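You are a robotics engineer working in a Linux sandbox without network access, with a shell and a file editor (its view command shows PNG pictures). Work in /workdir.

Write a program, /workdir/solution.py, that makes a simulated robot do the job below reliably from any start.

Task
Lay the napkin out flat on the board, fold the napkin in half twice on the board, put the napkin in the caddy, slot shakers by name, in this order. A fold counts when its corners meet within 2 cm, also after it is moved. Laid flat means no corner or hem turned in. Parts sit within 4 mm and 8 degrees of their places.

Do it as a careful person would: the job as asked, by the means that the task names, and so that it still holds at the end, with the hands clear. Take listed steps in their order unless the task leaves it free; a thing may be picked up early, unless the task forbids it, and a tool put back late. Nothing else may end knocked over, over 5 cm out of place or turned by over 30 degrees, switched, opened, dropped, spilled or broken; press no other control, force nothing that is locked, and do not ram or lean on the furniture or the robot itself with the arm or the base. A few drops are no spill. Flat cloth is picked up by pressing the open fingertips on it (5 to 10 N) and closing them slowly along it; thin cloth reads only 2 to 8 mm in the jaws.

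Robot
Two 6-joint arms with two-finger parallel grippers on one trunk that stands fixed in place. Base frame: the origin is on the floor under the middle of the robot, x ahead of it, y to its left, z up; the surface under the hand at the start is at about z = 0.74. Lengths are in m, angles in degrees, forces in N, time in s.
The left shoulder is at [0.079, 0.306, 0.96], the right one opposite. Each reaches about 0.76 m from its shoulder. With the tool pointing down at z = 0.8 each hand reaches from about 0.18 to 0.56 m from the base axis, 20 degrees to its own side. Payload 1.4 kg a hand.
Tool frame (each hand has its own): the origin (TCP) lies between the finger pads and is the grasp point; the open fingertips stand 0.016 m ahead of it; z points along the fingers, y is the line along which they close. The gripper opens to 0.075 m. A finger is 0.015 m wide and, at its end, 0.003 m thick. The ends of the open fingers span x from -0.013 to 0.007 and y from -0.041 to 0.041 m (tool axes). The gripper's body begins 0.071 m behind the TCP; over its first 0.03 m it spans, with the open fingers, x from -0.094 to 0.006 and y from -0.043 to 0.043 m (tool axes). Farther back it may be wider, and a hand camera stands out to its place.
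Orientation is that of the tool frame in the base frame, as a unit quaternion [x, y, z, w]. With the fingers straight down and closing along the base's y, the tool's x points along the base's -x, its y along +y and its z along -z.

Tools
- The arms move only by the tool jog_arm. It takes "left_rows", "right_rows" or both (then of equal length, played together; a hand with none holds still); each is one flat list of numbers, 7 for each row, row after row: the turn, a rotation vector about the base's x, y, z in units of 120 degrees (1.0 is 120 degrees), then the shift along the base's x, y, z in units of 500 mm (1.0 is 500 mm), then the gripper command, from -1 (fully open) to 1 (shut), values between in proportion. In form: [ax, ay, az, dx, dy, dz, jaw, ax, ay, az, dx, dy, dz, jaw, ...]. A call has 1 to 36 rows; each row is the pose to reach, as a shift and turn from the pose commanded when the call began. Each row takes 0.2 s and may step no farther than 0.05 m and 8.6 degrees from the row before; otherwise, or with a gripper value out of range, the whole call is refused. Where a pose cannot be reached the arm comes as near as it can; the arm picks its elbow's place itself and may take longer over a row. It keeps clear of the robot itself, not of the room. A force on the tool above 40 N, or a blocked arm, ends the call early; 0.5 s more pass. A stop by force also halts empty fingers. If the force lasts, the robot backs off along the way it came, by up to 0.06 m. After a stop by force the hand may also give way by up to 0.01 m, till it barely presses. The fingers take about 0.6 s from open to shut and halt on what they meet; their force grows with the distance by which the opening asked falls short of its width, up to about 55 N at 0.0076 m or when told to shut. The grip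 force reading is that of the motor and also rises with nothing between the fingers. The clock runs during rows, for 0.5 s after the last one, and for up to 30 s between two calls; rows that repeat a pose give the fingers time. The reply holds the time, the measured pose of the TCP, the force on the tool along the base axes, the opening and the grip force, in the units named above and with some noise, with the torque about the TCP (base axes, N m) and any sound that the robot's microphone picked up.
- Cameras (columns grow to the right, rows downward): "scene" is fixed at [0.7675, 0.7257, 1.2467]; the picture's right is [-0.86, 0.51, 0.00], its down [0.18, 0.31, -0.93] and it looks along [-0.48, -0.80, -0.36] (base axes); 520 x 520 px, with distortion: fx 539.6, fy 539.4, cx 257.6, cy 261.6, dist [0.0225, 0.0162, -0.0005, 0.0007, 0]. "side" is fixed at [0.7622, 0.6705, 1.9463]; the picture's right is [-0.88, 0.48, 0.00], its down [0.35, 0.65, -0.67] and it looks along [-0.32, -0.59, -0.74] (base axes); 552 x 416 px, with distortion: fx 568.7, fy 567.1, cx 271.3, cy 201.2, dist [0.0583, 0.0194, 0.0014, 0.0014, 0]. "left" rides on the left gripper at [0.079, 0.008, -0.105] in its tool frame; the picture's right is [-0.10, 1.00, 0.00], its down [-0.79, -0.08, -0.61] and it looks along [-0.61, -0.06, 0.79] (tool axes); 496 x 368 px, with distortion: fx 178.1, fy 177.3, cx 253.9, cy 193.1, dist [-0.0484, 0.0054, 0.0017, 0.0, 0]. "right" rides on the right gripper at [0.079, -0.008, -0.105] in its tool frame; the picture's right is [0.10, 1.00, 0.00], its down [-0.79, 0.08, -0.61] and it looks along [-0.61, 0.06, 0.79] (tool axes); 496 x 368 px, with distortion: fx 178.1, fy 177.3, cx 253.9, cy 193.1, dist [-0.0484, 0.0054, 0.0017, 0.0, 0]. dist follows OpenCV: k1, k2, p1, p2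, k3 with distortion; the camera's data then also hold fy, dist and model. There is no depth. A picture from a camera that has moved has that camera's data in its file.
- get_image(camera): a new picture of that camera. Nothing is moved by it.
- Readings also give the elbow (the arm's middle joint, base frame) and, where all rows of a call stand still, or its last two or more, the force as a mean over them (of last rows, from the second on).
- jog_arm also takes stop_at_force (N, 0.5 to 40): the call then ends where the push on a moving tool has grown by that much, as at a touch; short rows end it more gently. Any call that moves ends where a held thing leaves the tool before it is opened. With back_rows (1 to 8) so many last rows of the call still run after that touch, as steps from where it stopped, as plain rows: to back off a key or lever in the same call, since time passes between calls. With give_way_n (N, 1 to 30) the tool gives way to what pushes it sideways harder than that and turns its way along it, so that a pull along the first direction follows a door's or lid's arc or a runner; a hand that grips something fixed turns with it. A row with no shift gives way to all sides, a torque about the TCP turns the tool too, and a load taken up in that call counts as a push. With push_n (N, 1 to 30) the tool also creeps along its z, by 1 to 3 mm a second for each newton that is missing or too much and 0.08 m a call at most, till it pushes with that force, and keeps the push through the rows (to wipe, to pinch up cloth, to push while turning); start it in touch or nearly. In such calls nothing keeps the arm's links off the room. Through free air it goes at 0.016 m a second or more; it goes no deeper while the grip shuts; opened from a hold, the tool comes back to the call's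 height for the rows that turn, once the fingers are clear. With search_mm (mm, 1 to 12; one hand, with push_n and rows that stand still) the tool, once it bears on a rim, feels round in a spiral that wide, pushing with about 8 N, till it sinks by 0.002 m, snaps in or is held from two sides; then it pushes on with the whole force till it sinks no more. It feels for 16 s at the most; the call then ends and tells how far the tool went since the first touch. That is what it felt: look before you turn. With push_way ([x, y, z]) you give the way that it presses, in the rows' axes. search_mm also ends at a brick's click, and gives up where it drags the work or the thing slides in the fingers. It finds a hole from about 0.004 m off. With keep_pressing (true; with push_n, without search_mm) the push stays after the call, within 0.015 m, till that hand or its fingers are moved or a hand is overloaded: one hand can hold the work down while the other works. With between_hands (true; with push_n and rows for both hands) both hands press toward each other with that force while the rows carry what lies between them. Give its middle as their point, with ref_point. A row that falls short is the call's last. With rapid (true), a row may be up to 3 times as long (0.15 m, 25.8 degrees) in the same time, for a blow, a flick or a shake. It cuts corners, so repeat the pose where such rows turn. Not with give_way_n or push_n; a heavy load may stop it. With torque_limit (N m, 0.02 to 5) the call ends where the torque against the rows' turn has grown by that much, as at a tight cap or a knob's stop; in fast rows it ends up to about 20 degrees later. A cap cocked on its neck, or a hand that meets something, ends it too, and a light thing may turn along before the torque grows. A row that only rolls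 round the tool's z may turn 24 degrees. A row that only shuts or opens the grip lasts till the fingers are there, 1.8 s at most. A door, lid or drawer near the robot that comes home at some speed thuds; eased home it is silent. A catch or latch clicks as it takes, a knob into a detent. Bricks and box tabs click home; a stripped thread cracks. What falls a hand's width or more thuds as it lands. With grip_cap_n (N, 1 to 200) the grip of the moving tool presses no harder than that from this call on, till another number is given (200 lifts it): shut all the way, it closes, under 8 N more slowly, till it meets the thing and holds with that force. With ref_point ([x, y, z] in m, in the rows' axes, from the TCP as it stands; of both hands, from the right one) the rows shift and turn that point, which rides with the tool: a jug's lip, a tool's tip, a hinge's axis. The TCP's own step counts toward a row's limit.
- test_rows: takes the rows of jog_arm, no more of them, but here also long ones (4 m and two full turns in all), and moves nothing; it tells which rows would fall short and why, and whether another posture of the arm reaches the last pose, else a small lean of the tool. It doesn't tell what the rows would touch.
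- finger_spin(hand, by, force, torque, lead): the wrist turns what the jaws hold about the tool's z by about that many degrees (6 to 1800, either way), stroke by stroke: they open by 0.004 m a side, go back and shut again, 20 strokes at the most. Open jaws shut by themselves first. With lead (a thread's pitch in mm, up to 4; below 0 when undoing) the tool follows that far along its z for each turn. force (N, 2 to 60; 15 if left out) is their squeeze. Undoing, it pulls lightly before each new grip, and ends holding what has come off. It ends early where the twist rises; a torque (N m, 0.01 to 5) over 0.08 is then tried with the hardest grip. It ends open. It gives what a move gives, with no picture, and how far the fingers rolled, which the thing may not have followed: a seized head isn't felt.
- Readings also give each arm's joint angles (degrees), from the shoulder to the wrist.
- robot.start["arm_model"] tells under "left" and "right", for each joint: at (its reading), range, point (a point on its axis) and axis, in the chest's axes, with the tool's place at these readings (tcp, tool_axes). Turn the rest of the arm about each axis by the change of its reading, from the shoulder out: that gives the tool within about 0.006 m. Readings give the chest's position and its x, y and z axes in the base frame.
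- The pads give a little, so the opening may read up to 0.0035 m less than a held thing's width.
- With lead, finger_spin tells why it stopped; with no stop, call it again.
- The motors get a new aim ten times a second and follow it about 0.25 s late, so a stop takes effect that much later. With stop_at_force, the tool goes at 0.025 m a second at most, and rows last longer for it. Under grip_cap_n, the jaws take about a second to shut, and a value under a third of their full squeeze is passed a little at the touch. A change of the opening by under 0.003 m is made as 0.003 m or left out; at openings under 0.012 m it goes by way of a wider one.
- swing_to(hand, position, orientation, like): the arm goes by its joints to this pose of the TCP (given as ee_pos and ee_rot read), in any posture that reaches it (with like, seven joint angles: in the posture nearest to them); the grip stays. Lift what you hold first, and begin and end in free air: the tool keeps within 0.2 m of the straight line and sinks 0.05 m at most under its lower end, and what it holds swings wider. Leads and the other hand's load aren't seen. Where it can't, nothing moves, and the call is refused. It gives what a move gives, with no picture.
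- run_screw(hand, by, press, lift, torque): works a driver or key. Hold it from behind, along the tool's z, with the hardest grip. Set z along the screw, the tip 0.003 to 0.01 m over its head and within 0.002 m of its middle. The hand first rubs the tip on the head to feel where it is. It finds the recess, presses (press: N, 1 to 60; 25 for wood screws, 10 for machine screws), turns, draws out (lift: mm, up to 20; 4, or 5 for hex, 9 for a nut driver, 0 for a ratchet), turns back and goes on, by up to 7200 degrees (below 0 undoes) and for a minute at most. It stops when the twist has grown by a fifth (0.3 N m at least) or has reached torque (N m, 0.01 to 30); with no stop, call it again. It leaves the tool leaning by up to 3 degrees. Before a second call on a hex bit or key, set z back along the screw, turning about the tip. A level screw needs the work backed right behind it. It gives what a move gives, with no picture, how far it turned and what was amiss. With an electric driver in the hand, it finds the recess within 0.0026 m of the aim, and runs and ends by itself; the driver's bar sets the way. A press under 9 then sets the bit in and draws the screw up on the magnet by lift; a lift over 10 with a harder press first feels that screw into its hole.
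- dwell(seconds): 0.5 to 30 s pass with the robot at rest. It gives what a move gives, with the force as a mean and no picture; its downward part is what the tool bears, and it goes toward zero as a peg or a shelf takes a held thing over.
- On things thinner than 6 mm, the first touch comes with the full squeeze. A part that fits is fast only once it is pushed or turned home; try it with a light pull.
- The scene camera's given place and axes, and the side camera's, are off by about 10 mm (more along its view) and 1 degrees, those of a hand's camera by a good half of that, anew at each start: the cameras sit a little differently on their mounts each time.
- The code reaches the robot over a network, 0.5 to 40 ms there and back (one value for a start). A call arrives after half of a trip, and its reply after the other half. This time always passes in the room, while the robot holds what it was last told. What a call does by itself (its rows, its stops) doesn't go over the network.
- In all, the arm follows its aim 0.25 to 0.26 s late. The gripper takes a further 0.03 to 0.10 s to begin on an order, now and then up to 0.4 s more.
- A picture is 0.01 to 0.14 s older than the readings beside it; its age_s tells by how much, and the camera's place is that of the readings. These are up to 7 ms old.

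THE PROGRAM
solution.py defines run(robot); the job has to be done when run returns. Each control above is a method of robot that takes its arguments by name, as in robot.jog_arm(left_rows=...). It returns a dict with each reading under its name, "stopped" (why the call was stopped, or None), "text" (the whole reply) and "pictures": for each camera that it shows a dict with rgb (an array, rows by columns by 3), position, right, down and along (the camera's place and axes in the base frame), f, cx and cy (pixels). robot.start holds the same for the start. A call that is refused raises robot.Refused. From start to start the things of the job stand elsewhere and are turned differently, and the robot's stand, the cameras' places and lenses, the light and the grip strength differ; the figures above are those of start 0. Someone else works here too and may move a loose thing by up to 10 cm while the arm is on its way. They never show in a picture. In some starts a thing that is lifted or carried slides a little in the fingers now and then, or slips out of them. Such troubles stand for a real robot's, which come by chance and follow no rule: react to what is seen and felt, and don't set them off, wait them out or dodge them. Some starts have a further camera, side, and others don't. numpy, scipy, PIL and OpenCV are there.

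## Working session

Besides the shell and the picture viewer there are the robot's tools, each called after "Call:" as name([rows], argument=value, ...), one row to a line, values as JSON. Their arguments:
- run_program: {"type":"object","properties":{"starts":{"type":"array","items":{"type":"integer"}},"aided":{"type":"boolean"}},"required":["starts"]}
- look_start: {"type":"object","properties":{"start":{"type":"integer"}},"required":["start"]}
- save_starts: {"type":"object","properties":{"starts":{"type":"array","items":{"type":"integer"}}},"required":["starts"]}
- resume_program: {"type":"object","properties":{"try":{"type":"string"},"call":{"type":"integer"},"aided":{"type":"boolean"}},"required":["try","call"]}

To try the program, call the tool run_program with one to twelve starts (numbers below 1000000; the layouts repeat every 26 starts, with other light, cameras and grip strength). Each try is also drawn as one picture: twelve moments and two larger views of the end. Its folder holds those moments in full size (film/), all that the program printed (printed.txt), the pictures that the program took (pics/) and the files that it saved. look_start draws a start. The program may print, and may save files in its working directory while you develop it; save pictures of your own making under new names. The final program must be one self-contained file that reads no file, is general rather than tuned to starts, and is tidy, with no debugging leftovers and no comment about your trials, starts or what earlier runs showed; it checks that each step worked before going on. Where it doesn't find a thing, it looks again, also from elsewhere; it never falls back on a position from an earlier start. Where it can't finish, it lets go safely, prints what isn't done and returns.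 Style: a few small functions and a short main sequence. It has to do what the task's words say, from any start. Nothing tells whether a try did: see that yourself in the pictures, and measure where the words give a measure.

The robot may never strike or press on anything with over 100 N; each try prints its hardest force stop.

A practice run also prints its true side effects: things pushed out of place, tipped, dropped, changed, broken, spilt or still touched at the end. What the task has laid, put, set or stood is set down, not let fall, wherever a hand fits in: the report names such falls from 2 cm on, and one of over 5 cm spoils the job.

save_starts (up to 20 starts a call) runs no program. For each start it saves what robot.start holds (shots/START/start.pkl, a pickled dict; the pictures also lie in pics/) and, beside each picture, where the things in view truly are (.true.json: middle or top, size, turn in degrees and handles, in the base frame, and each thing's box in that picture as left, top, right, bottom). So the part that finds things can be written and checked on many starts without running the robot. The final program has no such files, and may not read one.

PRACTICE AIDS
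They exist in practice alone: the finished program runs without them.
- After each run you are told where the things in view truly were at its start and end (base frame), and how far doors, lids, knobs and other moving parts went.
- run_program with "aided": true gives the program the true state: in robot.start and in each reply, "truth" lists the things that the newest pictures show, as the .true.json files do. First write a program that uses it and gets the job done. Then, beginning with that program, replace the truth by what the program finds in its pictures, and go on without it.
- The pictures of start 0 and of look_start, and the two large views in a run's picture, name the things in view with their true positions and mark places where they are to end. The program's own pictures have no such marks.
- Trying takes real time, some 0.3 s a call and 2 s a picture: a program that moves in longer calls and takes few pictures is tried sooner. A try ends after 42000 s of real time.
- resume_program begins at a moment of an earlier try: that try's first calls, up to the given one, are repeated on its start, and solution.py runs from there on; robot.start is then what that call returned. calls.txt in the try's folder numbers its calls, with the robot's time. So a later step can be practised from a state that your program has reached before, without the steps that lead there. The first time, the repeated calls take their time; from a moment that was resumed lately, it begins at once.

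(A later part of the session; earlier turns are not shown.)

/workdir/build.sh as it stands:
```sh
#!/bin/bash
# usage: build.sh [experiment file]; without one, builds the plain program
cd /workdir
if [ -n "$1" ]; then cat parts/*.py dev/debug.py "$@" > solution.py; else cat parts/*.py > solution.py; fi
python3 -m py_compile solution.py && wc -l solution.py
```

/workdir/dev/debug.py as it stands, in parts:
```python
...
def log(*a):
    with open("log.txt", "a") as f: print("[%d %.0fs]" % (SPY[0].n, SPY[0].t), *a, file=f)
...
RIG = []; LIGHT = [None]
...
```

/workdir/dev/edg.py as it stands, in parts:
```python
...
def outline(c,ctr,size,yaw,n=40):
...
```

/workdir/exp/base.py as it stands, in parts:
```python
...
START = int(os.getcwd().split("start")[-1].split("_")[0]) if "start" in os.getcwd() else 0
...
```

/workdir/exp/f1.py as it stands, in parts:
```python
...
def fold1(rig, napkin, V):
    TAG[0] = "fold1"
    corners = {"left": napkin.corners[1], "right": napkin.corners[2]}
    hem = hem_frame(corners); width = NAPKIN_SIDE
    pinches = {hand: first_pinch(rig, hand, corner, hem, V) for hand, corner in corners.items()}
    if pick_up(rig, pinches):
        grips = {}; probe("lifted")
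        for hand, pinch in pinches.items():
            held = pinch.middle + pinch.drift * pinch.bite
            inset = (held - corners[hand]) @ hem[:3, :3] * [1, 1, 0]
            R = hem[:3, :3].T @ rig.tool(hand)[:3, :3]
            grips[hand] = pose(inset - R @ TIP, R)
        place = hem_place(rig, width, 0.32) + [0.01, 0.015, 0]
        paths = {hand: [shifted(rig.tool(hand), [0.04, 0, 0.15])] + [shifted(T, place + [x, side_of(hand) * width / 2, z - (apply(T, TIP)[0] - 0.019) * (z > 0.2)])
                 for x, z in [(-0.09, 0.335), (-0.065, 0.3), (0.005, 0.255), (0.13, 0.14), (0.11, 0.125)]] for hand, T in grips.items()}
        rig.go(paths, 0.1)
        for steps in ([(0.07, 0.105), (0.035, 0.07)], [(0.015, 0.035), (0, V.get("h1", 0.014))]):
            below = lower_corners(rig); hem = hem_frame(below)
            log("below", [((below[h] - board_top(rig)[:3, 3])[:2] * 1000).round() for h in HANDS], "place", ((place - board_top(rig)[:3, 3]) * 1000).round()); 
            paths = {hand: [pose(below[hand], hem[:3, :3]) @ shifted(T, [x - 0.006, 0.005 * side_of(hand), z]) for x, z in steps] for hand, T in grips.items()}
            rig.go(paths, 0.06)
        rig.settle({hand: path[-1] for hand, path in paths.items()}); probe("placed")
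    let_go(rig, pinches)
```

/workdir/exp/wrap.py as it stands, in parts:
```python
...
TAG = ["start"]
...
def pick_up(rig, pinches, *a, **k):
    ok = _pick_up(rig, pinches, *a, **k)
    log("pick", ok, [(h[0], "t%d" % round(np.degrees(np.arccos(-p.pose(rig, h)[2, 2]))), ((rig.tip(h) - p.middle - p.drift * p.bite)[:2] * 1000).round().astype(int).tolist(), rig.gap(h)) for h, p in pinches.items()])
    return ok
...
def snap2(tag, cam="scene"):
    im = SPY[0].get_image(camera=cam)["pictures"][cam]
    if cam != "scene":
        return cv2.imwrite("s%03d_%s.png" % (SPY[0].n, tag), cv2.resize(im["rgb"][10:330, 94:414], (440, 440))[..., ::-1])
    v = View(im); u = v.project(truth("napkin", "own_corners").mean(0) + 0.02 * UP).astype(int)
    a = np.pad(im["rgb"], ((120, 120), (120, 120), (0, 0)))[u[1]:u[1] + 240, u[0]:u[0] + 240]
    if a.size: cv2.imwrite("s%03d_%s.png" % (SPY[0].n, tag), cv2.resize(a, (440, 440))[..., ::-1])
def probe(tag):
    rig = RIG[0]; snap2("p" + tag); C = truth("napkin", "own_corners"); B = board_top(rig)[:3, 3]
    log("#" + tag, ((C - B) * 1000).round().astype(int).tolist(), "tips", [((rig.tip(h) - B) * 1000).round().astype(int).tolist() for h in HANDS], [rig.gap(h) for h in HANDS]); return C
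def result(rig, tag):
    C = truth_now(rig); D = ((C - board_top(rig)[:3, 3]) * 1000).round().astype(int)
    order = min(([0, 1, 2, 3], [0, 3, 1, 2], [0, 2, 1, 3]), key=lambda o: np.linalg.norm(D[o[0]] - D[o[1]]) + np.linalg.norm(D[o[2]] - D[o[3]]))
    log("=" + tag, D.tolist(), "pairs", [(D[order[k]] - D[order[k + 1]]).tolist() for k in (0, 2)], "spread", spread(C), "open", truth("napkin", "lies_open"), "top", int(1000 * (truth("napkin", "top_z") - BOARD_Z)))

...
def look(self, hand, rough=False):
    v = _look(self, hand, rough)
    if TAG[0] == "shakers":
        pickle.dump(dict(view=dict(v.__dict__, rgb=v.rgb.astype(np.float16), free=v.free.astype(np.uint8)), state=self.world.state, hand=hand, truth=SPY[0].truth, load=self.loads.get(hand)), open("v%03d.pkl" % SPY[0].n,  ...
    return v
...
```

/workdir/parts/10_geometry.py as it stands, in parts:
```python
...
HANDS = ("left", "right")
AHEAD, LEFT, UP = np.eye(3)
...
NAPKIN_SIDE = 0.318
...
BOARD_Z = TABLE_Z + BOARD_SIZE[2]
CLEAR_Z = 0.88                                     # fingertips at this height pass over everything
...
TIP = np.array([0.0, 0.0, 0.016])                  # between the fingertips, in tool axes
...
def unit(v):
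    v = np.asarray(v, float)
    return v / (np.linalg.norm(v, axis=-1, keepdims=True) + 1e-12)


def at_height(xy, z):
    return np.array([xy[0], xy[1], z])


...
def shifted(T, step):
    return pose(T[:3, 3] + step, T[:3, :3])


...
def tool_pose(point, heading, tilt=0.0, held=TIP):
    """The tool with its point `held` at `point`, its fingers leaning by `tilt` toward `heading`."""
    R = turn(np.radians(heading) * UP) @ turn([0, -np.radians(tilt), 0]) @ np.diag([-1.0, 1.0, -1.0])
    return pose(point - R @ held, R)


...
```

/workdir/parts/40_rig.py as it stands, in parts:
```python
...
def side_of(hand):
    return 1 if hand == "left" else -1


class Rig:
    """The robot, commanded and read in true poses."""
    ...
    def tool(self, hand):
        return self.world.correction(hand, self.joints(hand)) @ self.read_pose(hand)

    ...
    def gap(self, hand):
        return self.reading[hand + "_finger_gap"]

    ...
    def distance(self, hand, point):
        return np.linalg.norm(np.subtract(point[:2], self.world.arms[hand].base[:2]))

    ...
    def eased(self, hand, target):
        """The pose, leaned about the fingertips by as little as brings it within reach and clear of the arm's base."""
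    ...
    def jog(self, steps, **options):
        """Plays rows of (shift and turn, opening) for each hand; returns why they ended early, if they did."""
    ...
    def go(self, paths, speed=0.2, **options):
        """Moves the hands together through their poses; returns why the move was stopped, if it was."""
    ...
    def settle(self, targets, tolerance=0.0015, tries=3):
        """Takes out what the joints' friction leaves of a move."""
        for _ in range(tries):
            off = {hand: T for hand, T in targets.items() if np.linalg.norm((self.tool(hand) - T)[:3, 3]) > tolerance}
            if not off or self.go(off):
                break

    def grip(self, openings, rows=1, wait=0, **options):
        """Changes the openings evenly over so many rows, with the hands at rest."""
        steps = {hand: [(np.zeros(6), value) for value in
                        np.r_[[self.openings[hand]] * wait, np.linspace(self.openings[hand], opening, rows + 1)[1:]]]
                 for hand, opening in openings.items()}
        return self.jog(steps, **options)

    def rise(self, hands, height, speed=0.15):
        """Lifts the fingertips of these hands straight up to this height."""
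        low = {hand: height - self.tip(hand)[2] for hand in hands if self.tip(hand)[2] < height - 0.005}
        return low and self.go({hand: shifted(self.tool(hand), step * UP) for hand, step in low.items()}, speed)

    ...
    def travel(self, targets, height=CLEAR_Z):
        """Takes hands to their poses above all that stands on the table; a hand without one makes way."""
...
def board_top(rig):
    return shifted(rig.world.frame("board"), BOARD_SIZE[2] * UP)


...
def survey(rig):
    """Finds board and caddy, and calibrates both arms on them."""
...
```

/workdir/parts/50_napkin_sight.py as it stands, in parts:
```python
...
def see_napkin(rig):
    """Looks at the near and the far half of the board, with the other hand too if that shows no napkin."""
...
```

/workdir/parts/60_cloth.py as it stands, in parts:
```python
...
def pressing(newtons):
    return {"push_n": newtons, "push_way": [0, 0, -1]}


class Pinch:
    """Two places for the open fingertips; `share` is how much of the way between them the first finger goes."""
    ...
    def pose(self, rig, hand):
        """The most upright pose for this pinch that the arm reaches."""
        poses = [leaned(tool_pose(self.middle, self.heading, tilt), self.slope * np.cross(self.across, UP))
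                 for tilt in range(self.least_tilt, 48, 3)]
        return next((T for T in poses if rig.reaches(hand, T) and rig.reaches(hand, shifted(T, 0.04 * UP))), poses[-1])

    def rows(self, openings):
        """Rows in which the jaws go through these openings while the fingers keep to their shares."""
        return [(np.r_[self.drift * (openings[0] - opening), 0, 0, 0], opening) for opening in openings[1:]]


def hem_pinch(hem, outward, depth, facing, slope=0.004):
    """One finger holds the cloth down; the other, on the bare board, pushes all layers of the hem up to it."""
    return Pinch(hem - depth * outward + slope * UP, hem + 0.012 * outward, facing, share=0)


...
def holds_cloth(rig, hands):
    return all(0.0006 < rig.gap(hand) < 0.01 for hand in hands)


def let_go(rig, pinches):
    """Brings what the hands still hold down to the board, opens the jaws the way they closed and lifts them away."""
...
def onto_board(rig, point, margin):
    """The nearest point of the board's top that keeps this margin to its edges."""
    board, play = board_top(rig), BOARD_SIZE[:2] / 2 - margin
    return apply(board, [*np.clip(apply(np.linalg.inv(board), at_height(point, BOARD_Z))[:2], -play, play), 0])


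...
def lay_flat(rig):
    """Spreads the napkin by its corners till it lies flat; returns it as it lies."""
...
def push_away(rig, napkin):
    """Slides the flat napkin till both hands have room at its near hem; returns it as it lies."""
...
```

```bash
cd /workdir; cat parts/40_rig.py parts/50_napkin_sight.py; cat exp/p8.py exp/p9.py
```

```text
# ---------------------------------------------------------------- moving and looking

def between(A, B, share):
    step = rotvec_of(B[:3, :3] @ A[:3, :3].T)
    return nudged(A, share * np.r_[B[:3, 3] - A[:3, 3], step])


def other(hand):
    return HANDS[hand == "left"]


def side_of(hand):
    return 1 if hand == "left" else -1


class Rig:
    """The robot, commanded and read in true poses."""

    def __init__(self, robot):
        self.robot, self.reading = robot, robot.start
        self.world = World(robot.start)
        self.openings = {hand: robot.start[hand + "_finger_gap"] for hand in HANDS}
        self.loads = {}                             # points round what a hand holds, in its tool axes
        self.whites = {name: white_of(View(picture)) for name, picture in robot.start["pictures"].items()}

    def joints(self, hand):
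        return np.radians(self.reading[hand + "_joint angles"])[Arm.JOINTS]

    def read_pose(self, hand):
        return pose(self.reading[hand + "_ee_pos"], Rotation.from_quat(self.reading[hand + "_ee_rot"]).as_matrix())

    def tool(self, hand):
        return self.world.correction(hand, self.joints(hand)) @ self.read_pose(hand)

    def tip(self, hand):
        return apply(self.tool(hand), TIP)

    def gap(self, hand):
        return self.reading[hand + "_finger_gap"]

    def bearing(self, hand, point):
        return heading_of(np.subtract(point[:2], self.world.arms[hand].base[:2]))

    def distance(self, hand, point):
        return np.linalg.norm(np.subtract(point[:2], self.world.arms[hand].base[:2]))

    def as_read(self, hand, target):
        """The reading that belongs to a true pose."""
        return np.linalg.inv(self.world.correction(hand, self.world.arms[hand].solve(target)[0])) @ target

    def reaches(self, hand, target):
        return self.world.arms[hand].solve(self.as_read(hand, target), 0.06)[1] < 0.001

    def eased(self, hand, target):
        """The pose, leaned about the fingertips by as little as brings it within reach and clear of the arm's base."""
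        tip = apply(target, TIP)
        outward = direction(self.bearing(hand, tip))
        axis, crowding = np.cross(outward, UP), min((0.21 - self.distance(hand, tip)) / 0.05, 1)
        if crowding > 0 and tip[2] < 0.92:
            return leaned(target, -axis * max(np.radians(24) * crowding + np.arcsin(target[:3, 2] @ outward), 0))
        poses = (leaned(target, axis * lean) for lean in np.radians(np.arange(0, 85, 3)))
        return next((T for T in poses if self.reaches(hand, T)), target)

    def allows(self, hand, target):
        """Whether the hand can take this pose without leaning."""
        return self.reaches(hand, target) and np.allclose(self.eased(hand, target), target)

    def jog(self, steps, **options):
        """Plays rows of (shift and turn, opening) for each hand; returns why they ended early, if they did."""
        rows = {}
        for hand, hand_steps in steps.items():
            rows[hand + "_rows"] = [float(value) for twist, opening in hand_steps for value in
                                    (*np.degrees(twist[3:]) / 120, *twist[:3] / 0.5, 1 - 2 * min(opening / FULL_OPENING, 1))]
            self.openings[hand] = hand_steps[-1][1]
        self.reading = self.robot.jog_arm(**rows, **options)
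        return self.reading["stopped"]

    def go(self, paths, speed=0.2, **options):
        """Moves the hands together through their poses; returns why the move was stopped, if it was."""
        paths = {hand: [self.read_pose(hand)] + [self.as_read(hand, self.eased(hand, T))
                                                 for T in np.reshape(path, (-1, 4, 4))] for hand, path in paths.items()}
        poses = {hand: [] for hand in paths}
        for k in range(1, len(next(iter(paths.values())))):
            legs = {hand: path[k - 1:k + 1] for hand, path in paths.items()}
            count = max(max(np.linalg.norm((B - A)[:3, 3]) / (0.2 * speed),
                            np.linalg.norm(rotvec_of(B[:3, :3] @ A[:3, :3].T)) / 0.135) for A, B in legs.values())
            for hand, (A, B) in legs.items():
                poses[hand] += [between(A, B, share) for share in np.linspace(0, 1, int(count) + 2)[1:]]
        origins = {hand: path[0] for hand, path in paths.items()}
        while next(iter(poses.values())):
            steps = {}
            for hand, A in origins.items():
                part, poses[hand] = poses[hand][:36], poses[hand][36:]
                steps[hand] = [(np.r_[(T - A)[:3, 3], rotvec_of(T[:3, :3] @ A[:3, :3].T)], self.openings[hand])
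                               for T in part]
                origins[hand] = part[-1]
            if self.jog(steps, **options):
                return self.reading["stopped"]
            if "out of reach" in self.reading["text"] and any(
                    np.linalg.norm((self.read_pose(hand) - T)[:3, 3]) > 0.02 for hand, T in origins.items()):
                return "out of reach"
        return None

    def have_room(self, targets):
        """Whether the arms, from where they are, get to these poses without meeting the robot or each other."""
        rows = {}
        for hand, T in targets.items():
            A, B = self.read_pose(hand), self.as_read(hand, T)
            rows[hand + "_rows"] = [*np.degrees(rotvec_of(B[:3, :3] @ A[:3, :3].T)) / 120, *(B - A)[:3, 3] / 0.5, 0.0]
        return "would meet" not in self.robot.test_rows(**rows)["text"]

    def settle(self, targets, tolerance=0.0015, tries=3):
        """Takes out what the joints' friction leaves of a move."""
        for _ in range(tries):
            off = {hand: T for hand, T in targets.items() if np.linalg.norm((self.tool(hand) - T)[:3, 3]) > tolerance}
            if not off or self.go(off):
                break

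    def grip(self, openings, rows=1, wait=0, **options):
        """Changes the openings evenly over so many rows, with the hands at rest."""
        steps = {hand: [(np.zeros(6), value) for value in
                        np.r_[[self.openings[hand]] * wait, np.linspace(self.openings[hand], opening, rows + 1)[1:]]]
                 for hand, opening in openings.items()}
        return self.jog(steps, **options)

    def rise(self, hands, height, speed=0.15):
        """Lifts the fingertips of these hands straight up to this height."""
        low = {hand: height - self.tip(hand)[2] for hand in hands if self.tip(hand)[2] < height - 0.005}
        return low and self.go({hand: shifted(self.tool(hand), step * UP) for hand, step in low.items()}, speed)

    def rest_pose(self, hand):
        heading = 45 * side_of(hand)
        return tool_pose(at_height(self.world.arms[hand].base + 0.3 * direction(heading), 0.97), heading)

    def travel(self, targets, height=CLEAR_Z):
        """Takes hands to their poses above all that stands on the table; a hand without one makes way."""
        self.rise(HANDS, height)
        paths = {}
        for hand in HANDS:
            T = targets.get(hand, self.rest_pose(hand))
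            above = self.eased(hand, shifted(T, max(height - apply(T, TIP)[2], 0) * UP))
            paths[hand] = [self.halfway(hand, above), above, T]
        return self.go(paths)

    def halfway(self, hand, target):
        """The pose halfway to the target, with the wrist turned the way that its joints allow."""
        arm = self.world.arms[hand]
        R = arm.chain((self.joints(hand) + arm.solve(target)[0]) / 2)[0][:3, :3]
        return pose((self.tip(hand) + apply(target, TIP)) / 2 - R @ TIP, R)

    def nearer(self, point):
        return min(HANDS, key=lambda hand: self.distance(hand, point))

    def view_of(self, name, picture):
        view = View(picture)
        view.rgb /= self.whites[name]
        return view

    def picture(self, hand, margin):
        """A picture from a hand's camera, posed as far as the arm's errors are known."""
        view = self.view_of(hand, self.robot.get_image(camera=hand)["pictures"][hand])
        view.given_pose, view.tool_in_camera = view.pose, np.linalg.inv(view.pose) @ self.read_pose(hand)
        view.pose = view.pose @ self.world.mount(hand)
        view.hide_gripper(self.read_pose(hand), self.gap(hand), margin)
        if hand in self.loads:
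            view.hide(apply(self.read_pose(hand), self.loads[hand]), 8)
        view.pose = self.world.correction(hand, self.joints(hand)) @ view.pose
        return view

    def look(self, hand, rough=False):
        """A picture from a hand's camera, with its true pose."""
        view = self.picture(hand, 10 if rough else 3)
        view.edge_counts = self.world.register(hand, view, self.joints(hand), rough)
        view.tool = view.pose @ np.linalg.inv(self.world.mount(hand)) @ view.tool_in_camera
        return view

    def viewing_pose(self, hand, point, height, heading):
        """A pose from which the hand's camera sees the point well clear of the fingers."""
        for tilt in range(0, 50, 5):
            for z in (height, height - 0.03):
                T = tool_pose(at_height(point, z), heading, tilt, held=np.zeros(3))
                ray, camera = T[:3, :3] @ unit([-0.25, 0, 0.97]), apply(T, CAMERA_PLACE)
                T = shifted(T, point - camera - ray * (point[2] - camera[2]) / ray[2])
                T = shifted(T, max(PLATFORM_EDGE[0] + 0.02 - apply(T, CAMERA_PLACE)[0], 0) * AHEAD)
                if self.reaches(hand, T):
                    return T
        return T

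    def look_at(self, hand, point, height, heading, rough=False):
        self.travel({hand: self.viewing_pose(hand, point, height, heading)})
        return self.look(hand, rough)


def board_top(rig):
    return shifted(rig.world.frame("board"), BOARD_SIZE[2] * UP)


def compartment(rig):
    return rig.world.frame("caddy") @ pose(COMPARTMENT_MIDDLE)


def place_roughly(rig, views):
    """Finds the board under the napkin and the caddy beside it; returns whether both were found."""
    napkin = find_checks(views)
    board = None if napkin is None else find_rectangle(views, is_board, BOARD_SIZE, napkin, 0.15)
    caddy = None if board is None else find_rectangle(views, is_caddy, CADDY_SIZE, board, 0.55)
    if caddy is not None:
        rig.world.reset("board", board)
        rig.world.reset("caddy", caddy)
    return caddy is not None


def survey(rig):
    """Finds board and caddy, and calibrates both arms on them."""
    views = [rig.view_of(name, picture) for name, picture in rig.robot.start["pictures"].items()]
    for aim in ((0.42, 0.2), (0.42, -0.2), (0.42, 0.45), (0.42, -0.5), None):
        if place_roughly(rig, views):
            break
        if aim is None:
            raise Unfinished("board and caddy are not to be seen")
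        hand = rig.nearer(aim)
        rig.travel({hand: rig.viewing_pose(hand, at_height(aim, BOARD_Z), 1.0, 0)})
        views.append(rig.picture(hand, 10))
    first = rig.nearer(board_top(rig)[:3, 3])
    for hand in (first, other(first)):
        middle = board_top(rig)[:3, 3]
        bearing = rig.bearing(hand, middle)
        rig.travel({hand: rig.viewing_pose(hand, middle, 1.0, 0.7 * bearing)})
        if hand == first:
            place_roughly(rig, [rig.picture(hand, 10)] + views[:1])
        seen = [rig.look(hand, rough=True), rig.look_at(hand, middle, 0.93, bearing / 2 - 35, rough=True)]
        rig.world.register_fingers(hand, seen[0], np.max([view.rgb.max(2) for view in seen], axis=0))
        rig.look_at(hand, middle, 0.95, bearing / 2 + 35)


# ---------------------------------------------------------------- seeing the napkin

def disc(radius):
    return cv2.getStructuringElement(cv2.MORPH_ELLIPSE, (2 * radius + 1,) * 2)


def reshape_mask(mask, operation, radius):
    return cv2.morphologyEx(mask.astype(np.uint8), operation, disc(radius)) > 0


def cloth_on_board(rgb, on_board):
    """The share of cloth at each cell of a picture, by how much of the wood's yellow is missing."""
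    checks = reshape_mask(is_check(rgb), cv2.MORPH_OPEN, 2)
    near = reshape_mask(checks, cv2.MORPH_DILATE, 20)
    yellow = (rgb[..., 1] - rgb[..., 2]) / (rgb[..., 0] + 4)
    if not checks.any() or not (on_board & ~near).any():
        return np.zeros(checks.shape)
    wood, cloth = np.median(yellow[on_board & ~near]), np.median(yellow[checks])
    share = np.clip((wood - yellow) / (wood - cloth), 0, 1)
    return np.where(on_board, share * near, reshape_mask(checks, cv2.MORPH_CLOSE, 14))


class Napkin:
    """The outline of the napkin, in steps of a millimetre, and its four corners, anticlockwise from the far left."""

    def __init__(self, mask, grid, z):
        contours = cv2.findContours(mask.astype(np.uint8), cv2.RETR_EXTERNAL, cv2.CHAIN_APPROX_NONE)[0]
        contour = max(contours, key=cv2.contourArea)
        self.area = cv2.contourArea(contour) * grid.step ** 2 / NAPKIN_SIDE ** 2
        points = ndimage.gaussian_filter1d(grid.place(contour[:, 0, ::-1]), 2, axis=0, mode="wrap")
        run = np.r_[0, np.cumsum(np.linalg.norm(np.diff(points, axis=0), axis=1))]
        marks = np.arange(0, run[-1], 0.001)
        self.outline = np.c_[np.interp(marks, run, points[:, 0]), np.interp(marks, run, points[:, 1]), np.full(len(marks), z)]
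        self.middle = at_height(grid.place(np.argwhere(mask).mean(0)), z)
        self.yaw = wrap(-cv2.minAreaRect(contour)[2], 90)
        self.axis = heading_of(np.linalg.eigh(np.cov(np.argwhere(mask).T))[1][:, 1])
        self.marks = [np.argmax(self.outline @ direction(self.yaw + angle)) for angle in (45, 135, -135, -45)]
        self.corners = self.outline[self.marks]

    def farthest(self, way):
        return self.outline[np.argmax(self.outline @ way)]

    def stretch(self, start, stop):
        return self.outline[np.arange(start, stop) % len(self.outline)]

    def inward(self, k):
        """The way from a corner into the cloth."""
        return unit(self.stretch(self.marks[k] - 50, self.marks[k] + 50).mean(0) - self.corners[k])

    def side_middle(self, k):
        middle = (self.corners[k] + self.corners[(k + 1) % 4]) / 2
        return self.outline[np.linalg.norm(self.outline - middle, axis=1).argmin()]

    def sides(self):
        """The lengths of the left, near, right and far side."""
        return np.linalg.norm(np.roll(self.corners, -1, 0) - self.corners, axis=1)

    def bluntness(self, k):
        """By how much a corner falls short of the point where its two hems would meet."""
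        lines = [cv2.fitLine(self.stretch(self.marks[k] + a, self.marks[k] + b)[:, :2].astype(np.float32),
                             cv2.DIST_L2, 0, 0.01, 0.01).ravel() for a, b in ((-70, -25), (25, 70))]
        steps = np.linalg.lstsq(np.c_[lines[0][:2], -lines[1][:2]], lines[1][2:] - lines[0][2:], rcond=None)[0]
        return (self.corners[k, :2] - lines[0][2:] - steps[0] * lines[0][:2]) @ self.inward(k)[:2]

    def shortfalls(self):
        return np.maximum(NAPKIN_SIDE - self.sides(), 0)

    def flaws(self):
        """How much cloth seems to be missing at each corner."""
        return self.shortfalls() + np.roll(self.shortfalls(), 1) + [2 * abs(self.bluntness(k)) for k in range(4)]

    def is_flat(self):
        return self.area > 0.93 and self.shortfalls().max() < 0.016 and max(map(self.bluntness, range(4))) < 0.01


def napkin_on_board(rig, views):
    board = board_top(rig)
    grid = Grid(board[:3, 3], BOARD_SIZE + 0.2, 0.001)
    on_board = (np.abs((grid.xy - board[:2, 3]) @ board[:2, :2]) < BOARD_SIZE[:2] / 2 - 0.005).all(-1)
    total, weights = np.zeros(grid.shape), np.full(grid.shape, 1e-9)
    for view in views:
        rgb, seen = grid.picture(view, BOARD_Z + 0.002)
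        weight = seen / (((grid.xy - view.place[:2]) ** 2).sum(-1) + (view.place[2] - BOARD_Z) ** 2) ** 2
        total += weight * cloth_on_board(rgb * seen[..., None], on_board & seen)
        weights += weight
    mask = reshape_mask(total / weights > 0.55, cv2.MORPH_OPEN, 3)
    return Napkin(mask, grid, BOARD_Z) if mask.sum() > 8000 else None


def see_napkin(rig):
    """Looks at the near and the far half of the board, with the other hand too if that shows no napkin."""
    rig.world.loosen()
    board = board_top(rig)
    hand = rig.nearer(board[:3, 3])
    for hand in (hand, other(hand)):
        rig.openings[hand] = 0.0
        napkin = napkin_on_board(rig, [rig.look_at(hand, apply(board, x * AHEAD), 0.96, 0) for x in (-0.085, 0.09)])
        if napkin:
            return napkin
    raise Unfinished("the napkin is not to be seen on the board")
def lay_over(rig, pinches, way, goal, V):
    """goal: where the middle between the hands ends"""
    bite = max(p.bite for p in pinches.values()); L = NAPKIN_SIDE / 2 - bite / 2; extra = V.get("extra", 0.05); h = V.get("h", 0.01)
    middle = np.mean([p.middle for p in pinches.values()], axis=0)
    R = {hand: rig.tool(hand)[:3, :3] for hand in pinches}
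    def P(hand, at):
        p = pinches[hand].middle - middle
        return pose(at + p + V.get("pull", 0) * unit(p) - R[hand] @ TIP, R[hand])
    land = goal - (L + extra) * way
    rig.go({hand: [P(hand, at) for at in (middle + 0.08 * UP, middle + (L + 0.03) * UP, land - 0.03 * way + (L + 0.035) * UP)] for hand in pinches}, 0.1)
    if V.get("dwell"): rig.grip(dict.fromkeys(pinches, 0.0), rows=5)
    probe("top" + TAG[0][-1])
    steps = [(0, L), (0.07, L - 0.045), (L + 0.005, 0.025), (L + 0.02, h + 0.002), (L + extra, h)]
    rig.go({hand: [P(hand, land + s * way + z * UP) for s, z in steps] for hand in pinches}, V.get("speed", 0.12)); probe("down" + TAG[0][-1])
    rig.grip(dict.fromkeys(pinches, 0.02), rows=3)
    rig.go({hand: [shifted(rig.tool(hand), s * way + z * UP) for s, z in ((0.012, 0.008), (0.04, 0.018), (0.045, 0.05))] for hand in pinches}, 0.08)
def fold_a(rig, n, V):
    TAG[0] = "fold1"; C = n.corners; bite = V.get("bite", 0.05); sign = V.get("sign", -1)
    mids = {"left": (C[0] + C[1]) / 2, "right": (C[2] + C[3]) / 2}; across = unit(mids["left"] - mids["right"]); along = np.cross(across, UP)
    pinches = {}
    for hand, m in mids.items():
        m = m - side_of(hand) * V.get("inset", 0.025) * across; pinches[hand] = Pinch(m - bite / 2 * along, m + bite / 2 * along, -90 * side_of(hand))
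    if not pick_up(rig, pinches): return let_go(rig, pinches)
    probe("held1"); snap2("held1", "right")
    near = hem_place(rig, NAPKIN_SIDE, 0.27) + 0.01 * AHEAD
    lay_over(rig, pinches, sign * along, near + (0.18 if sign > 0 else 0.03) * along, V)
def fold_b(rig, n, V):
    TAG[0] = "fold2"; C = n.corners; bite = V.get("bite2", 0.06); sign = V.get("sign", -1)
    near, far = (C[1] + C[2]) / 2, (C[0] + C[3]) / 2; along = unit(C[1] - C[2] + C[0] - C[3]); inward = np.cross(along, UP); f = V.get("f", 0.42)
    centre = (near + far) / 2 + (f - 0.5) * sign * ((far - near) @ inward) * inward
    goal = onto_board(rig, centre - 0.12 * along, 0.05)
    hand = min(HANDS, key=lambda hand: max(rig.distance(hand, p) for p in (centre + 0.06 * along, goal)))
    pinches = {hand: Pinch(centre - bite / 2 * along, centre + bite / 2 * along, 0)}
    if not pick_up(rig, pinches): return let_go(rig, pinches)
    probe("held2"); snap2("held2", hand)
    lay_over(rig, pinches, -along, goal, dict(V, pull=0))
VARIANTS = [dict(), dict(sign=1), dict(bite=0.035, bite2=0.07), dict(sign=1, bite=0.035, bite2=0.07), dict(inset=0.05, f=0.5), dict(sign=1, inset=0.05, f=0.5),
            dict(inset=0.012, pull=0.003), dict(sign=1, inset=0.012, pull=-0.005, f=0.35), dict(extra=0.09, dwell=1, f=0.35), dict(sign=1, extra=0.07, dwell=1), dict(speed=0.22, bite=0.07), dict(sign=1, speed=0.06)]
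def experiment(robot):
    V = VARIANTS[(START // 26 - 1) % len(VARIANTS)]; log("V", V); CAP[0] = 160
    rig = Rig(robot); survey(rig); RIG[:] = [rig]
    n = lay_flat(rig); log("FLAT"); CAP[0] = 260
    fold_a(rig, n, V); TAG[0] = "strip"; n = see_napkin(rig); result(rig, "strip")
    fold_b(rig, n, V); TAG[0] = "square"; n = see_napkin(rig); result(rig, "square")
def flip(rig, strip, V):
    TAG[0] = "fold2"; d, h = V.get("d", 0.038), V.get("h", 0.01); C = strip.corners; hand = "right"
    along = unit(C[1] - C[2] + C[0] - C[3]); inward = np.cross(along, UP)
    start = strip.outline[np.linalg.norm(strip.outline - (C[2] + V.get("f", 0.42) * (C[3] - C[2])), axis=1).argmin()]
    start = start + V.get("skip", 0.007) * along
    pinch = hem_pinch(start - V.get("skip", 0.007) * along, -along, d + V.get("skip", 0.007), 0, V.get("slope", 0.002)); a = at_height(pinch.first, BOARD_Z)
    b = C[1] + ((start - C[2]) @ inward) * inward - (d + V.get("short", 0.006)) * along
    def shot(tag): snap2(tag, hand); probe(tag)
    if pick_up(rig, {hand: pinch}):
        shot("held")
        def P(t):
            mid, L = (a + b) / 2, (b - a) / 2
            return tool_pose(mid - L * np.cos(t) + (h + V.get("k", 0.9) * np.linalg.norm(L) * np.sin(t)) * UP, pinch.heading)
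        rig.go({hand: [P(t) for t in np.radians([20, 45, 70, 90, 105, 120, 140])]}, 0.12); shot("top")
        rig.go({hand: [P(t) for t in np.radians([165, 180])]}, 0.1); rig.settle({hand: rig.eased(hand, P(np.pi))}, 0.002)
        shot("down")
        rig.jog({hand: pinch.rows(np.r_[0, np.linspace(0.013, 0.05, 4), 0.05, 0.05])}); shot("open")
        rig.go({hand: shifted(rig.tool(hand), 0.03 * along)}, 0.06); shot("half")
        rig.go({hand: shifted(rig.tool(hand), 0.06 * along)}, 0.06); shot("swept")
    rig.go({hand: rig.viewing_pose(hand, C[1] + 0.07 * inward - 0.04 * along, 0.9, 0)}); snap2("end", hand); result(rig, "square")
def experiment(robot):
    rig = at_call(robot, "098", 89); V = variant(); log("V", V)
    flip(rig, saved_napkin(rig, "098", 89), V); log("clock", time.strftime("%H:%M:%S"))
```

```bash
cd /workdir; python3 - <<'E'
s=open('exp/f1.py').read()
s=s.replace("+ [0.01, 0.015, 0]","+ [0.025, 0.035, 0]").replace("[x - 0.006, 0.005 * side_of(hand), z]","[x - 0.004, 0, z]").replace('V.get("h1", 0.014)','V.get("h1", 0.012)')
s=s.replace("    if pick_up(rig, pinches):\n        grips","    if not pick_up(rig, pinches):\n        let_go(rig, pinches); V['again'] = V.get('again', 0) + 1\n        return V['again'] < 3 and fold1(rig, lay_flat(rig), V)\n    if 1:\n        grips")
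open('exp/f1.py','w').write(s)
E
cat > exp/p10.py <<'E'
def close_on(rig, hand, pinch, force, step):
    rig.grip({hand: pinch.bite}, rows=7, **pressing(force))
    steps = np.r_[np.linspace(1, 0, int(pinch.bite / step) + 1), 0, 0, 0]
    if rig.jog({hand: pinch.rows(pinch.bite * steps)}, **pressing(force)): rig.grip({hand: 0.0}, rows=3)
def ridge(rig, hand, pinch, V):
    board = board_top(rig); T = pinch.pose(rig, hand); rig.openings[hand] = pinch.bite
    rig.travel({hand: shifted(T, 0.05 * UP)}); rig.look(hand)
    above = {hand: shifted(board_top(rig) @ np.linalg.inv(board) @ T, 0.013 * UP)}
    rig.go(above, 0.1); rig.settle(above); probe("above")
    close_on(rig, hand, pinch, V.get("force", 7), V.get("step", 0.0042)); log("closed", rig.gap(hand), "tilt", round(np.degrees(np.arccos(-T[2, 2]))))
    snap2("shut", hand); probe("shut")
    if rig.gap(hand) > 0.0048 or V.get("twice"):
        rig.grip({hand: V.get("twice", 0.03)}, rows=4); close_on(rig, hand, Pinch(pinch.middle - V.get("twice", 0.03) / 2 * pinch.across, pinch.middle + V.get("twice", 0.03) / 2 * pinch.across, 0), 7, 0.0042); log("closed again", rig.gap(hand)); probe("shut2")
    rig.rise([hand], BOARD_Z + 0.024, 0.05)
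    return holds_cloth(rig, [hand])
def fold_middle(rig, n, V):
    C = n.corners; bite = V.get("bite", 0.075)
    near, far = (C[1] + C[2]) / 2, (C[0] + C[3]) / 2; along = unit(C[1] - C[2] + C[0] - C[3]); inward = np.cross(along, UP); f = V.get("f", 0.42)
    centre = (near + far) / 2 + (f - 0.5) * ((far - near) @ inward) * inward
    goal = onto_board(rig, centre - 0.12 * along, 0.05); way = -along
    hand = min(HANDS, key=lambda hand: max(rig.distance(hand, p) for p in (centre + 0.06 * along, goal)))
    pinch = Pinch(centre - bite / 2 * along, centre + bite / 2 * along, 0); log("centre", ((centre - board_top(rig)[:3, 3]) * 1000).round(), hand)
    if not ridge(rig, hand, pinch, V): return let_go(rig, {hand: pinch})
    probe("held2"); snap2("held2", hand)
    L = NAPKIN_SIDE / 2 - bite / 2; extra = V.get("extra", 0.04); h = V.get("h", 0.01); R = rig.tool(hand)[:3, :3]
    P = lambda at: pose(at - R @ TIP, R)
    land = goal - (L + extra) * way
    rig.go({hand: [P(at) for at in (centre + 0.08 * UP, centre + (L + 0.03) * UP, land - 0.03 * way + (L + 0.035) * UP)]}, 0.1); probe("top2")
    steps = [(0, L), (0.07, L - 0.045), (L + 0.005, 0.025), (L + 0.02, h + 0.002), (L + extra, h)]
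    rig.go({hand: [P(land + s * way + z * UP) for s, z in steps]}, V.get("speed", 0.12)); probe("down2"); snap2("down2", hand)
    rig.grip({hand: 0.02}, rows=3)
    rig.go({hand: [shifted(rig.tool(hand), s * way + z * UP) for s, z in ((0.012, 0.008), (0.04, 0.018), (0.045, 0.05))]}, 0.08)
def flip(rig, strip, V):
    d, h = V.get("d", 0.028), V.get("h", 0.01); C = strip.corners
    along = unit(C[1] - C[2] + C[0] - C[3]); inward = np.cross(along, UP)
    start = strip.outline[np.linalg.norm(strip.outline - (C[2] + V.get("f", 0.42) * (C[3] - C[2])), axis=1).argmin()]
    pinch = hem_pinch(start, -along, d, 0, V.get("slope", 0.004)); a = at_height(pinch.first, BOARD_Z)
    end = strip.outline[np.linalg.norm(strip.outline - (C[1] + ((start - C[2]) @ inward) * inward), axis=1).argmin()]
    b = end - (d + V.get("short", 0.0)) * along
    hand = min(HANDS, key=lambda hand: max(rig.distance(hand, p) for p in (a, b))); log("flip", hand, ((np.array([start, end]) - board_top(rig)[:3, 3]) * 1000).round())
    def shot(tag): snap2(tag, hand); probe(tag)
    if pick_up(rig, {hand: pinch}):
        shot("held2")
        def P(t):
            mid, L = (a + b) / 2, (b - a) / 2
            return tool_pose(mid - L * np.cos(t) + (h + V.get("k", 0.9) * np.linalg.norm(L) * np.sin(t)) * UP, pinch.heading)
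        rig.go({hand: [P(t) for t in np.radians([20, 45, 70, 90])]}, 0.12); probe("top2")
        rig.go({hand: [P(t) for t in np.radians([105, 120, 140, 165, 180])]}, 0.1); rig.settle({hand: rig.eased(hand, P(np.pi))}, 0.002)
        shot("down2")
    rig.jog({hand: pinch.rows(np.r_[0, np.linspace(0.013, 0.04, 4), 0.04])}); rig.rise([hand], CLEAR_Z, 0.1)
VARIANTS = [dict(f=0.5), dict(f=0.42), dict(f=0.375), dict(f=0.5, force=10, step=0.003), dict(f=0.42, force=10, step=0.003), dict(f=0.45, twice=0.03), dict(f=0.45, force=5), dict(f=0.45, twice=0.02, speed=0.06),
            dict(flip=1, f=0.5, d=0.026), dict(flip=1, f=0.4, d=0.026), dict(flip=1, f=0.5, d=0.03, k=0.8), dict(flip=1, f=0.375, d=0.023, k=0.8)]
def experiment(robot):
    V = VARIANTS[(START // 26 - 1) % len(VARIANTS)]; log("V", V); CAP[0] = 170
    rig = Rig(robot); survey(rig); RIG[:] = [rig]
    n = lay_flat(rig); log("FLAT"); CAP[0] = 280
    n = push_away(rig, n); fold1(rig, n, V); TAG[0] = "strip"; n = see_napkin(rig); result(rig, "strip")
    TAG[0] = "fold2"; (flip if V.get("flip") else fold_middle)(rig, n, V); TAG[0] = "square"; n = see_napkin(rig); result(rig, "square")
E
./build.sh exp/base.py exp/wrap.py exp/f1.py exp/p10.py; cat dev/debug.py; cat tmp/tab.py
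```

```text
1610 solution.py


# ---- development only
import pickle, os, time, sys, traceback
np.set_printoptions(suppress=True, linewidth=200, precision=3)
class Spy:
    def __init__(s, robot):
        s.r, s.start, s.Refused, s.n = robot, robot.start, robot.Refused, 0
        s.truth = robot.start.get("truth"); s.calls = []; s.t = 0; s.boards = [t for t in s.truth or [] if t["name"] == "board"]
    def __getattr__(s, name):
        def call(**kw):
            if s.t > CAP[0]: raise TimeoutError("cap")
            r = getattr(s.r, name)(**kw); s.n += 1; s.t = r.get("t", s.t)
            if r.get("truth"): s.truth = r["truth"]
            s.boards = s.boards or [t for t in s.truth or [] if t["name"] == "board"]
            if r.get("stopped"): log("STOPPED", r["stopped"])
            for k in r:
                if "out of reach" in k or "short" in k: log(k, r[k])
            s.calls.append((name, kw, {k: v for k, v in r.items() if k != "pictures"}))
            return r
        return call
SPY = [None]; CAP = [1500]
def log(*a):
    with open("log.txt", "a") as f: print("[%d %.0fs]" % (SPY[0].n, SPY[0].t), *a, file=f)
def truth(name, key="centre"):
    v = np.array([t[key] for t in SPY[0].truth if t["name"] == name and key in t][0])
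    if RIG and key in ("centre", "top", "own_corners", "corners"):
        b = [t for t in SPY[0].boards if "yaw" in t][0]
        v = apply(RIG[0].world.frame("board") @ np.linalg.inv(pose([*b.get("top", b.get("centre"))[:2], TABLE_Z], turn(np.radians(b["yaw"] + 90) * UP))), v)
    return v
RIG = []; LIGHT = [None]
def snap(tag, cams=("scene",)):
    for c in cams:
        if c in ("side",) and c not in SIDE: continue
        im = SPY[0].get_image(camera=c)["pictures"][c]["rgb"]
        cv2.imwrite("s%03d_%s_%s.png" % (SPY[0].n, tag, c), im[..., ::-1])
    t = [t for t in SPY[0].truth or [] if t["name"] == "napkin"]
    if t: log("snap", tag, t[0]["own_corners"], {k: v for k, v in t[0].items() if k not in ("own_corners", "corners", "name")})
SIDE = ["side"]
def keep(tag, obj):
    pickle.dump(obj.__dict__ if isinstance(obj, View) else obj, open("k%03d_%s.pkl" % (SPY[0].n, tag), "wb"))
def checkpoint(rig, **extra):
    pickle.dump(({k: v for k, v in rig.__dict__.items() if k not in ("robot", "world")}, rig.world.state, rig.world.covariance, dict(extra, start=LIGHT[0], boards=SPY[0].boards)), open("cp%03d.pkl" % SPY[0].n, "wb"))
    log("checkpoint")
def restore(robot, path, start):
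    class R0: pass
    d, state, covariance, extra = pickle.load(open(path, "rb"))
    r0 = R0(); r0.start = extra.get("start") or pickle.load(open("/workdir/shots/%d/start.pkl" % start, "rb")); LIGHT[0] = dict(r0.start, pictures={})
    rig = Rig(r0); rig.world.state, rig.world.covariance = state, covariance
    if extra.get("boards"): SPY[0].boards = extra["boards"]
    rig.__dict__.update(d); rig.robot = robot
    RIG[:] = [rig]
    if 'left_ee_pos' in robot.start: rig.reading = robot.start
    return rig, extra
def run(robot):
    SPY[0] = Spy(robot); LIGHT[0] = dict(robot.start, pictures={})
    try: experiment(SPY[0])
    except Exception: log(traceback.format_exc())
    finally: pickle.dump(SPY[0].calls, open("calls.pkl", "wb"))
import sys,glob,re,numpy as np,ast
# usage: tab.py run tags : corner offsets from C2 (lower left) / pairs
run=sys.argv[1]; tags=sys.argv[2].split(',')
for d in sorted(glob.glob('/workdir/runs/%s_*'%run),key=lambda d:int(d.split('start')[-1])):
    L=open(d+'/log.txt').read().split('\n'); s=d.split('start')[-1]
    V=[l.split(' V ')[1] for l in L if ' V ' in l]; out=[s,re.sub(r"[' ]","",V[0]) if V else '']
    out.append('gaps '+' '.join('/'.join(re.findall(r'\], (0\.\d+)\)',l)) for l in L if '] pick' in l))
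    print(' '.join(out)); out=[]
    for t in tags:
      for l in L:
        m=re.search(r'[=#]%s (\[\[.*?\]\])'%t,l)
        if m:
            C=np.array(ast.literal_eval(m.group(1))); f=lambda v:'(%s)'%','.join(map(str,v))
            if np.linalg.norm(C[0]-C[1])>200 and np.linalg.norm(C[3]-C[2])>200: out.append('%s R%s L%s'%(t,f(C[3]-C[0]),f(C[2]-C[1])))
            else: o=(C[1]+C[2])//2*[1,1,0]; out.append('%s A%s B%s low%s S%d'%(t,f(C[0]-o),f(C[3]-o),f(C[2]-C[1]),max(np.linalg.norm(a-b) for a in C for b in C)))
    print('    '+' | '.join(out))
```

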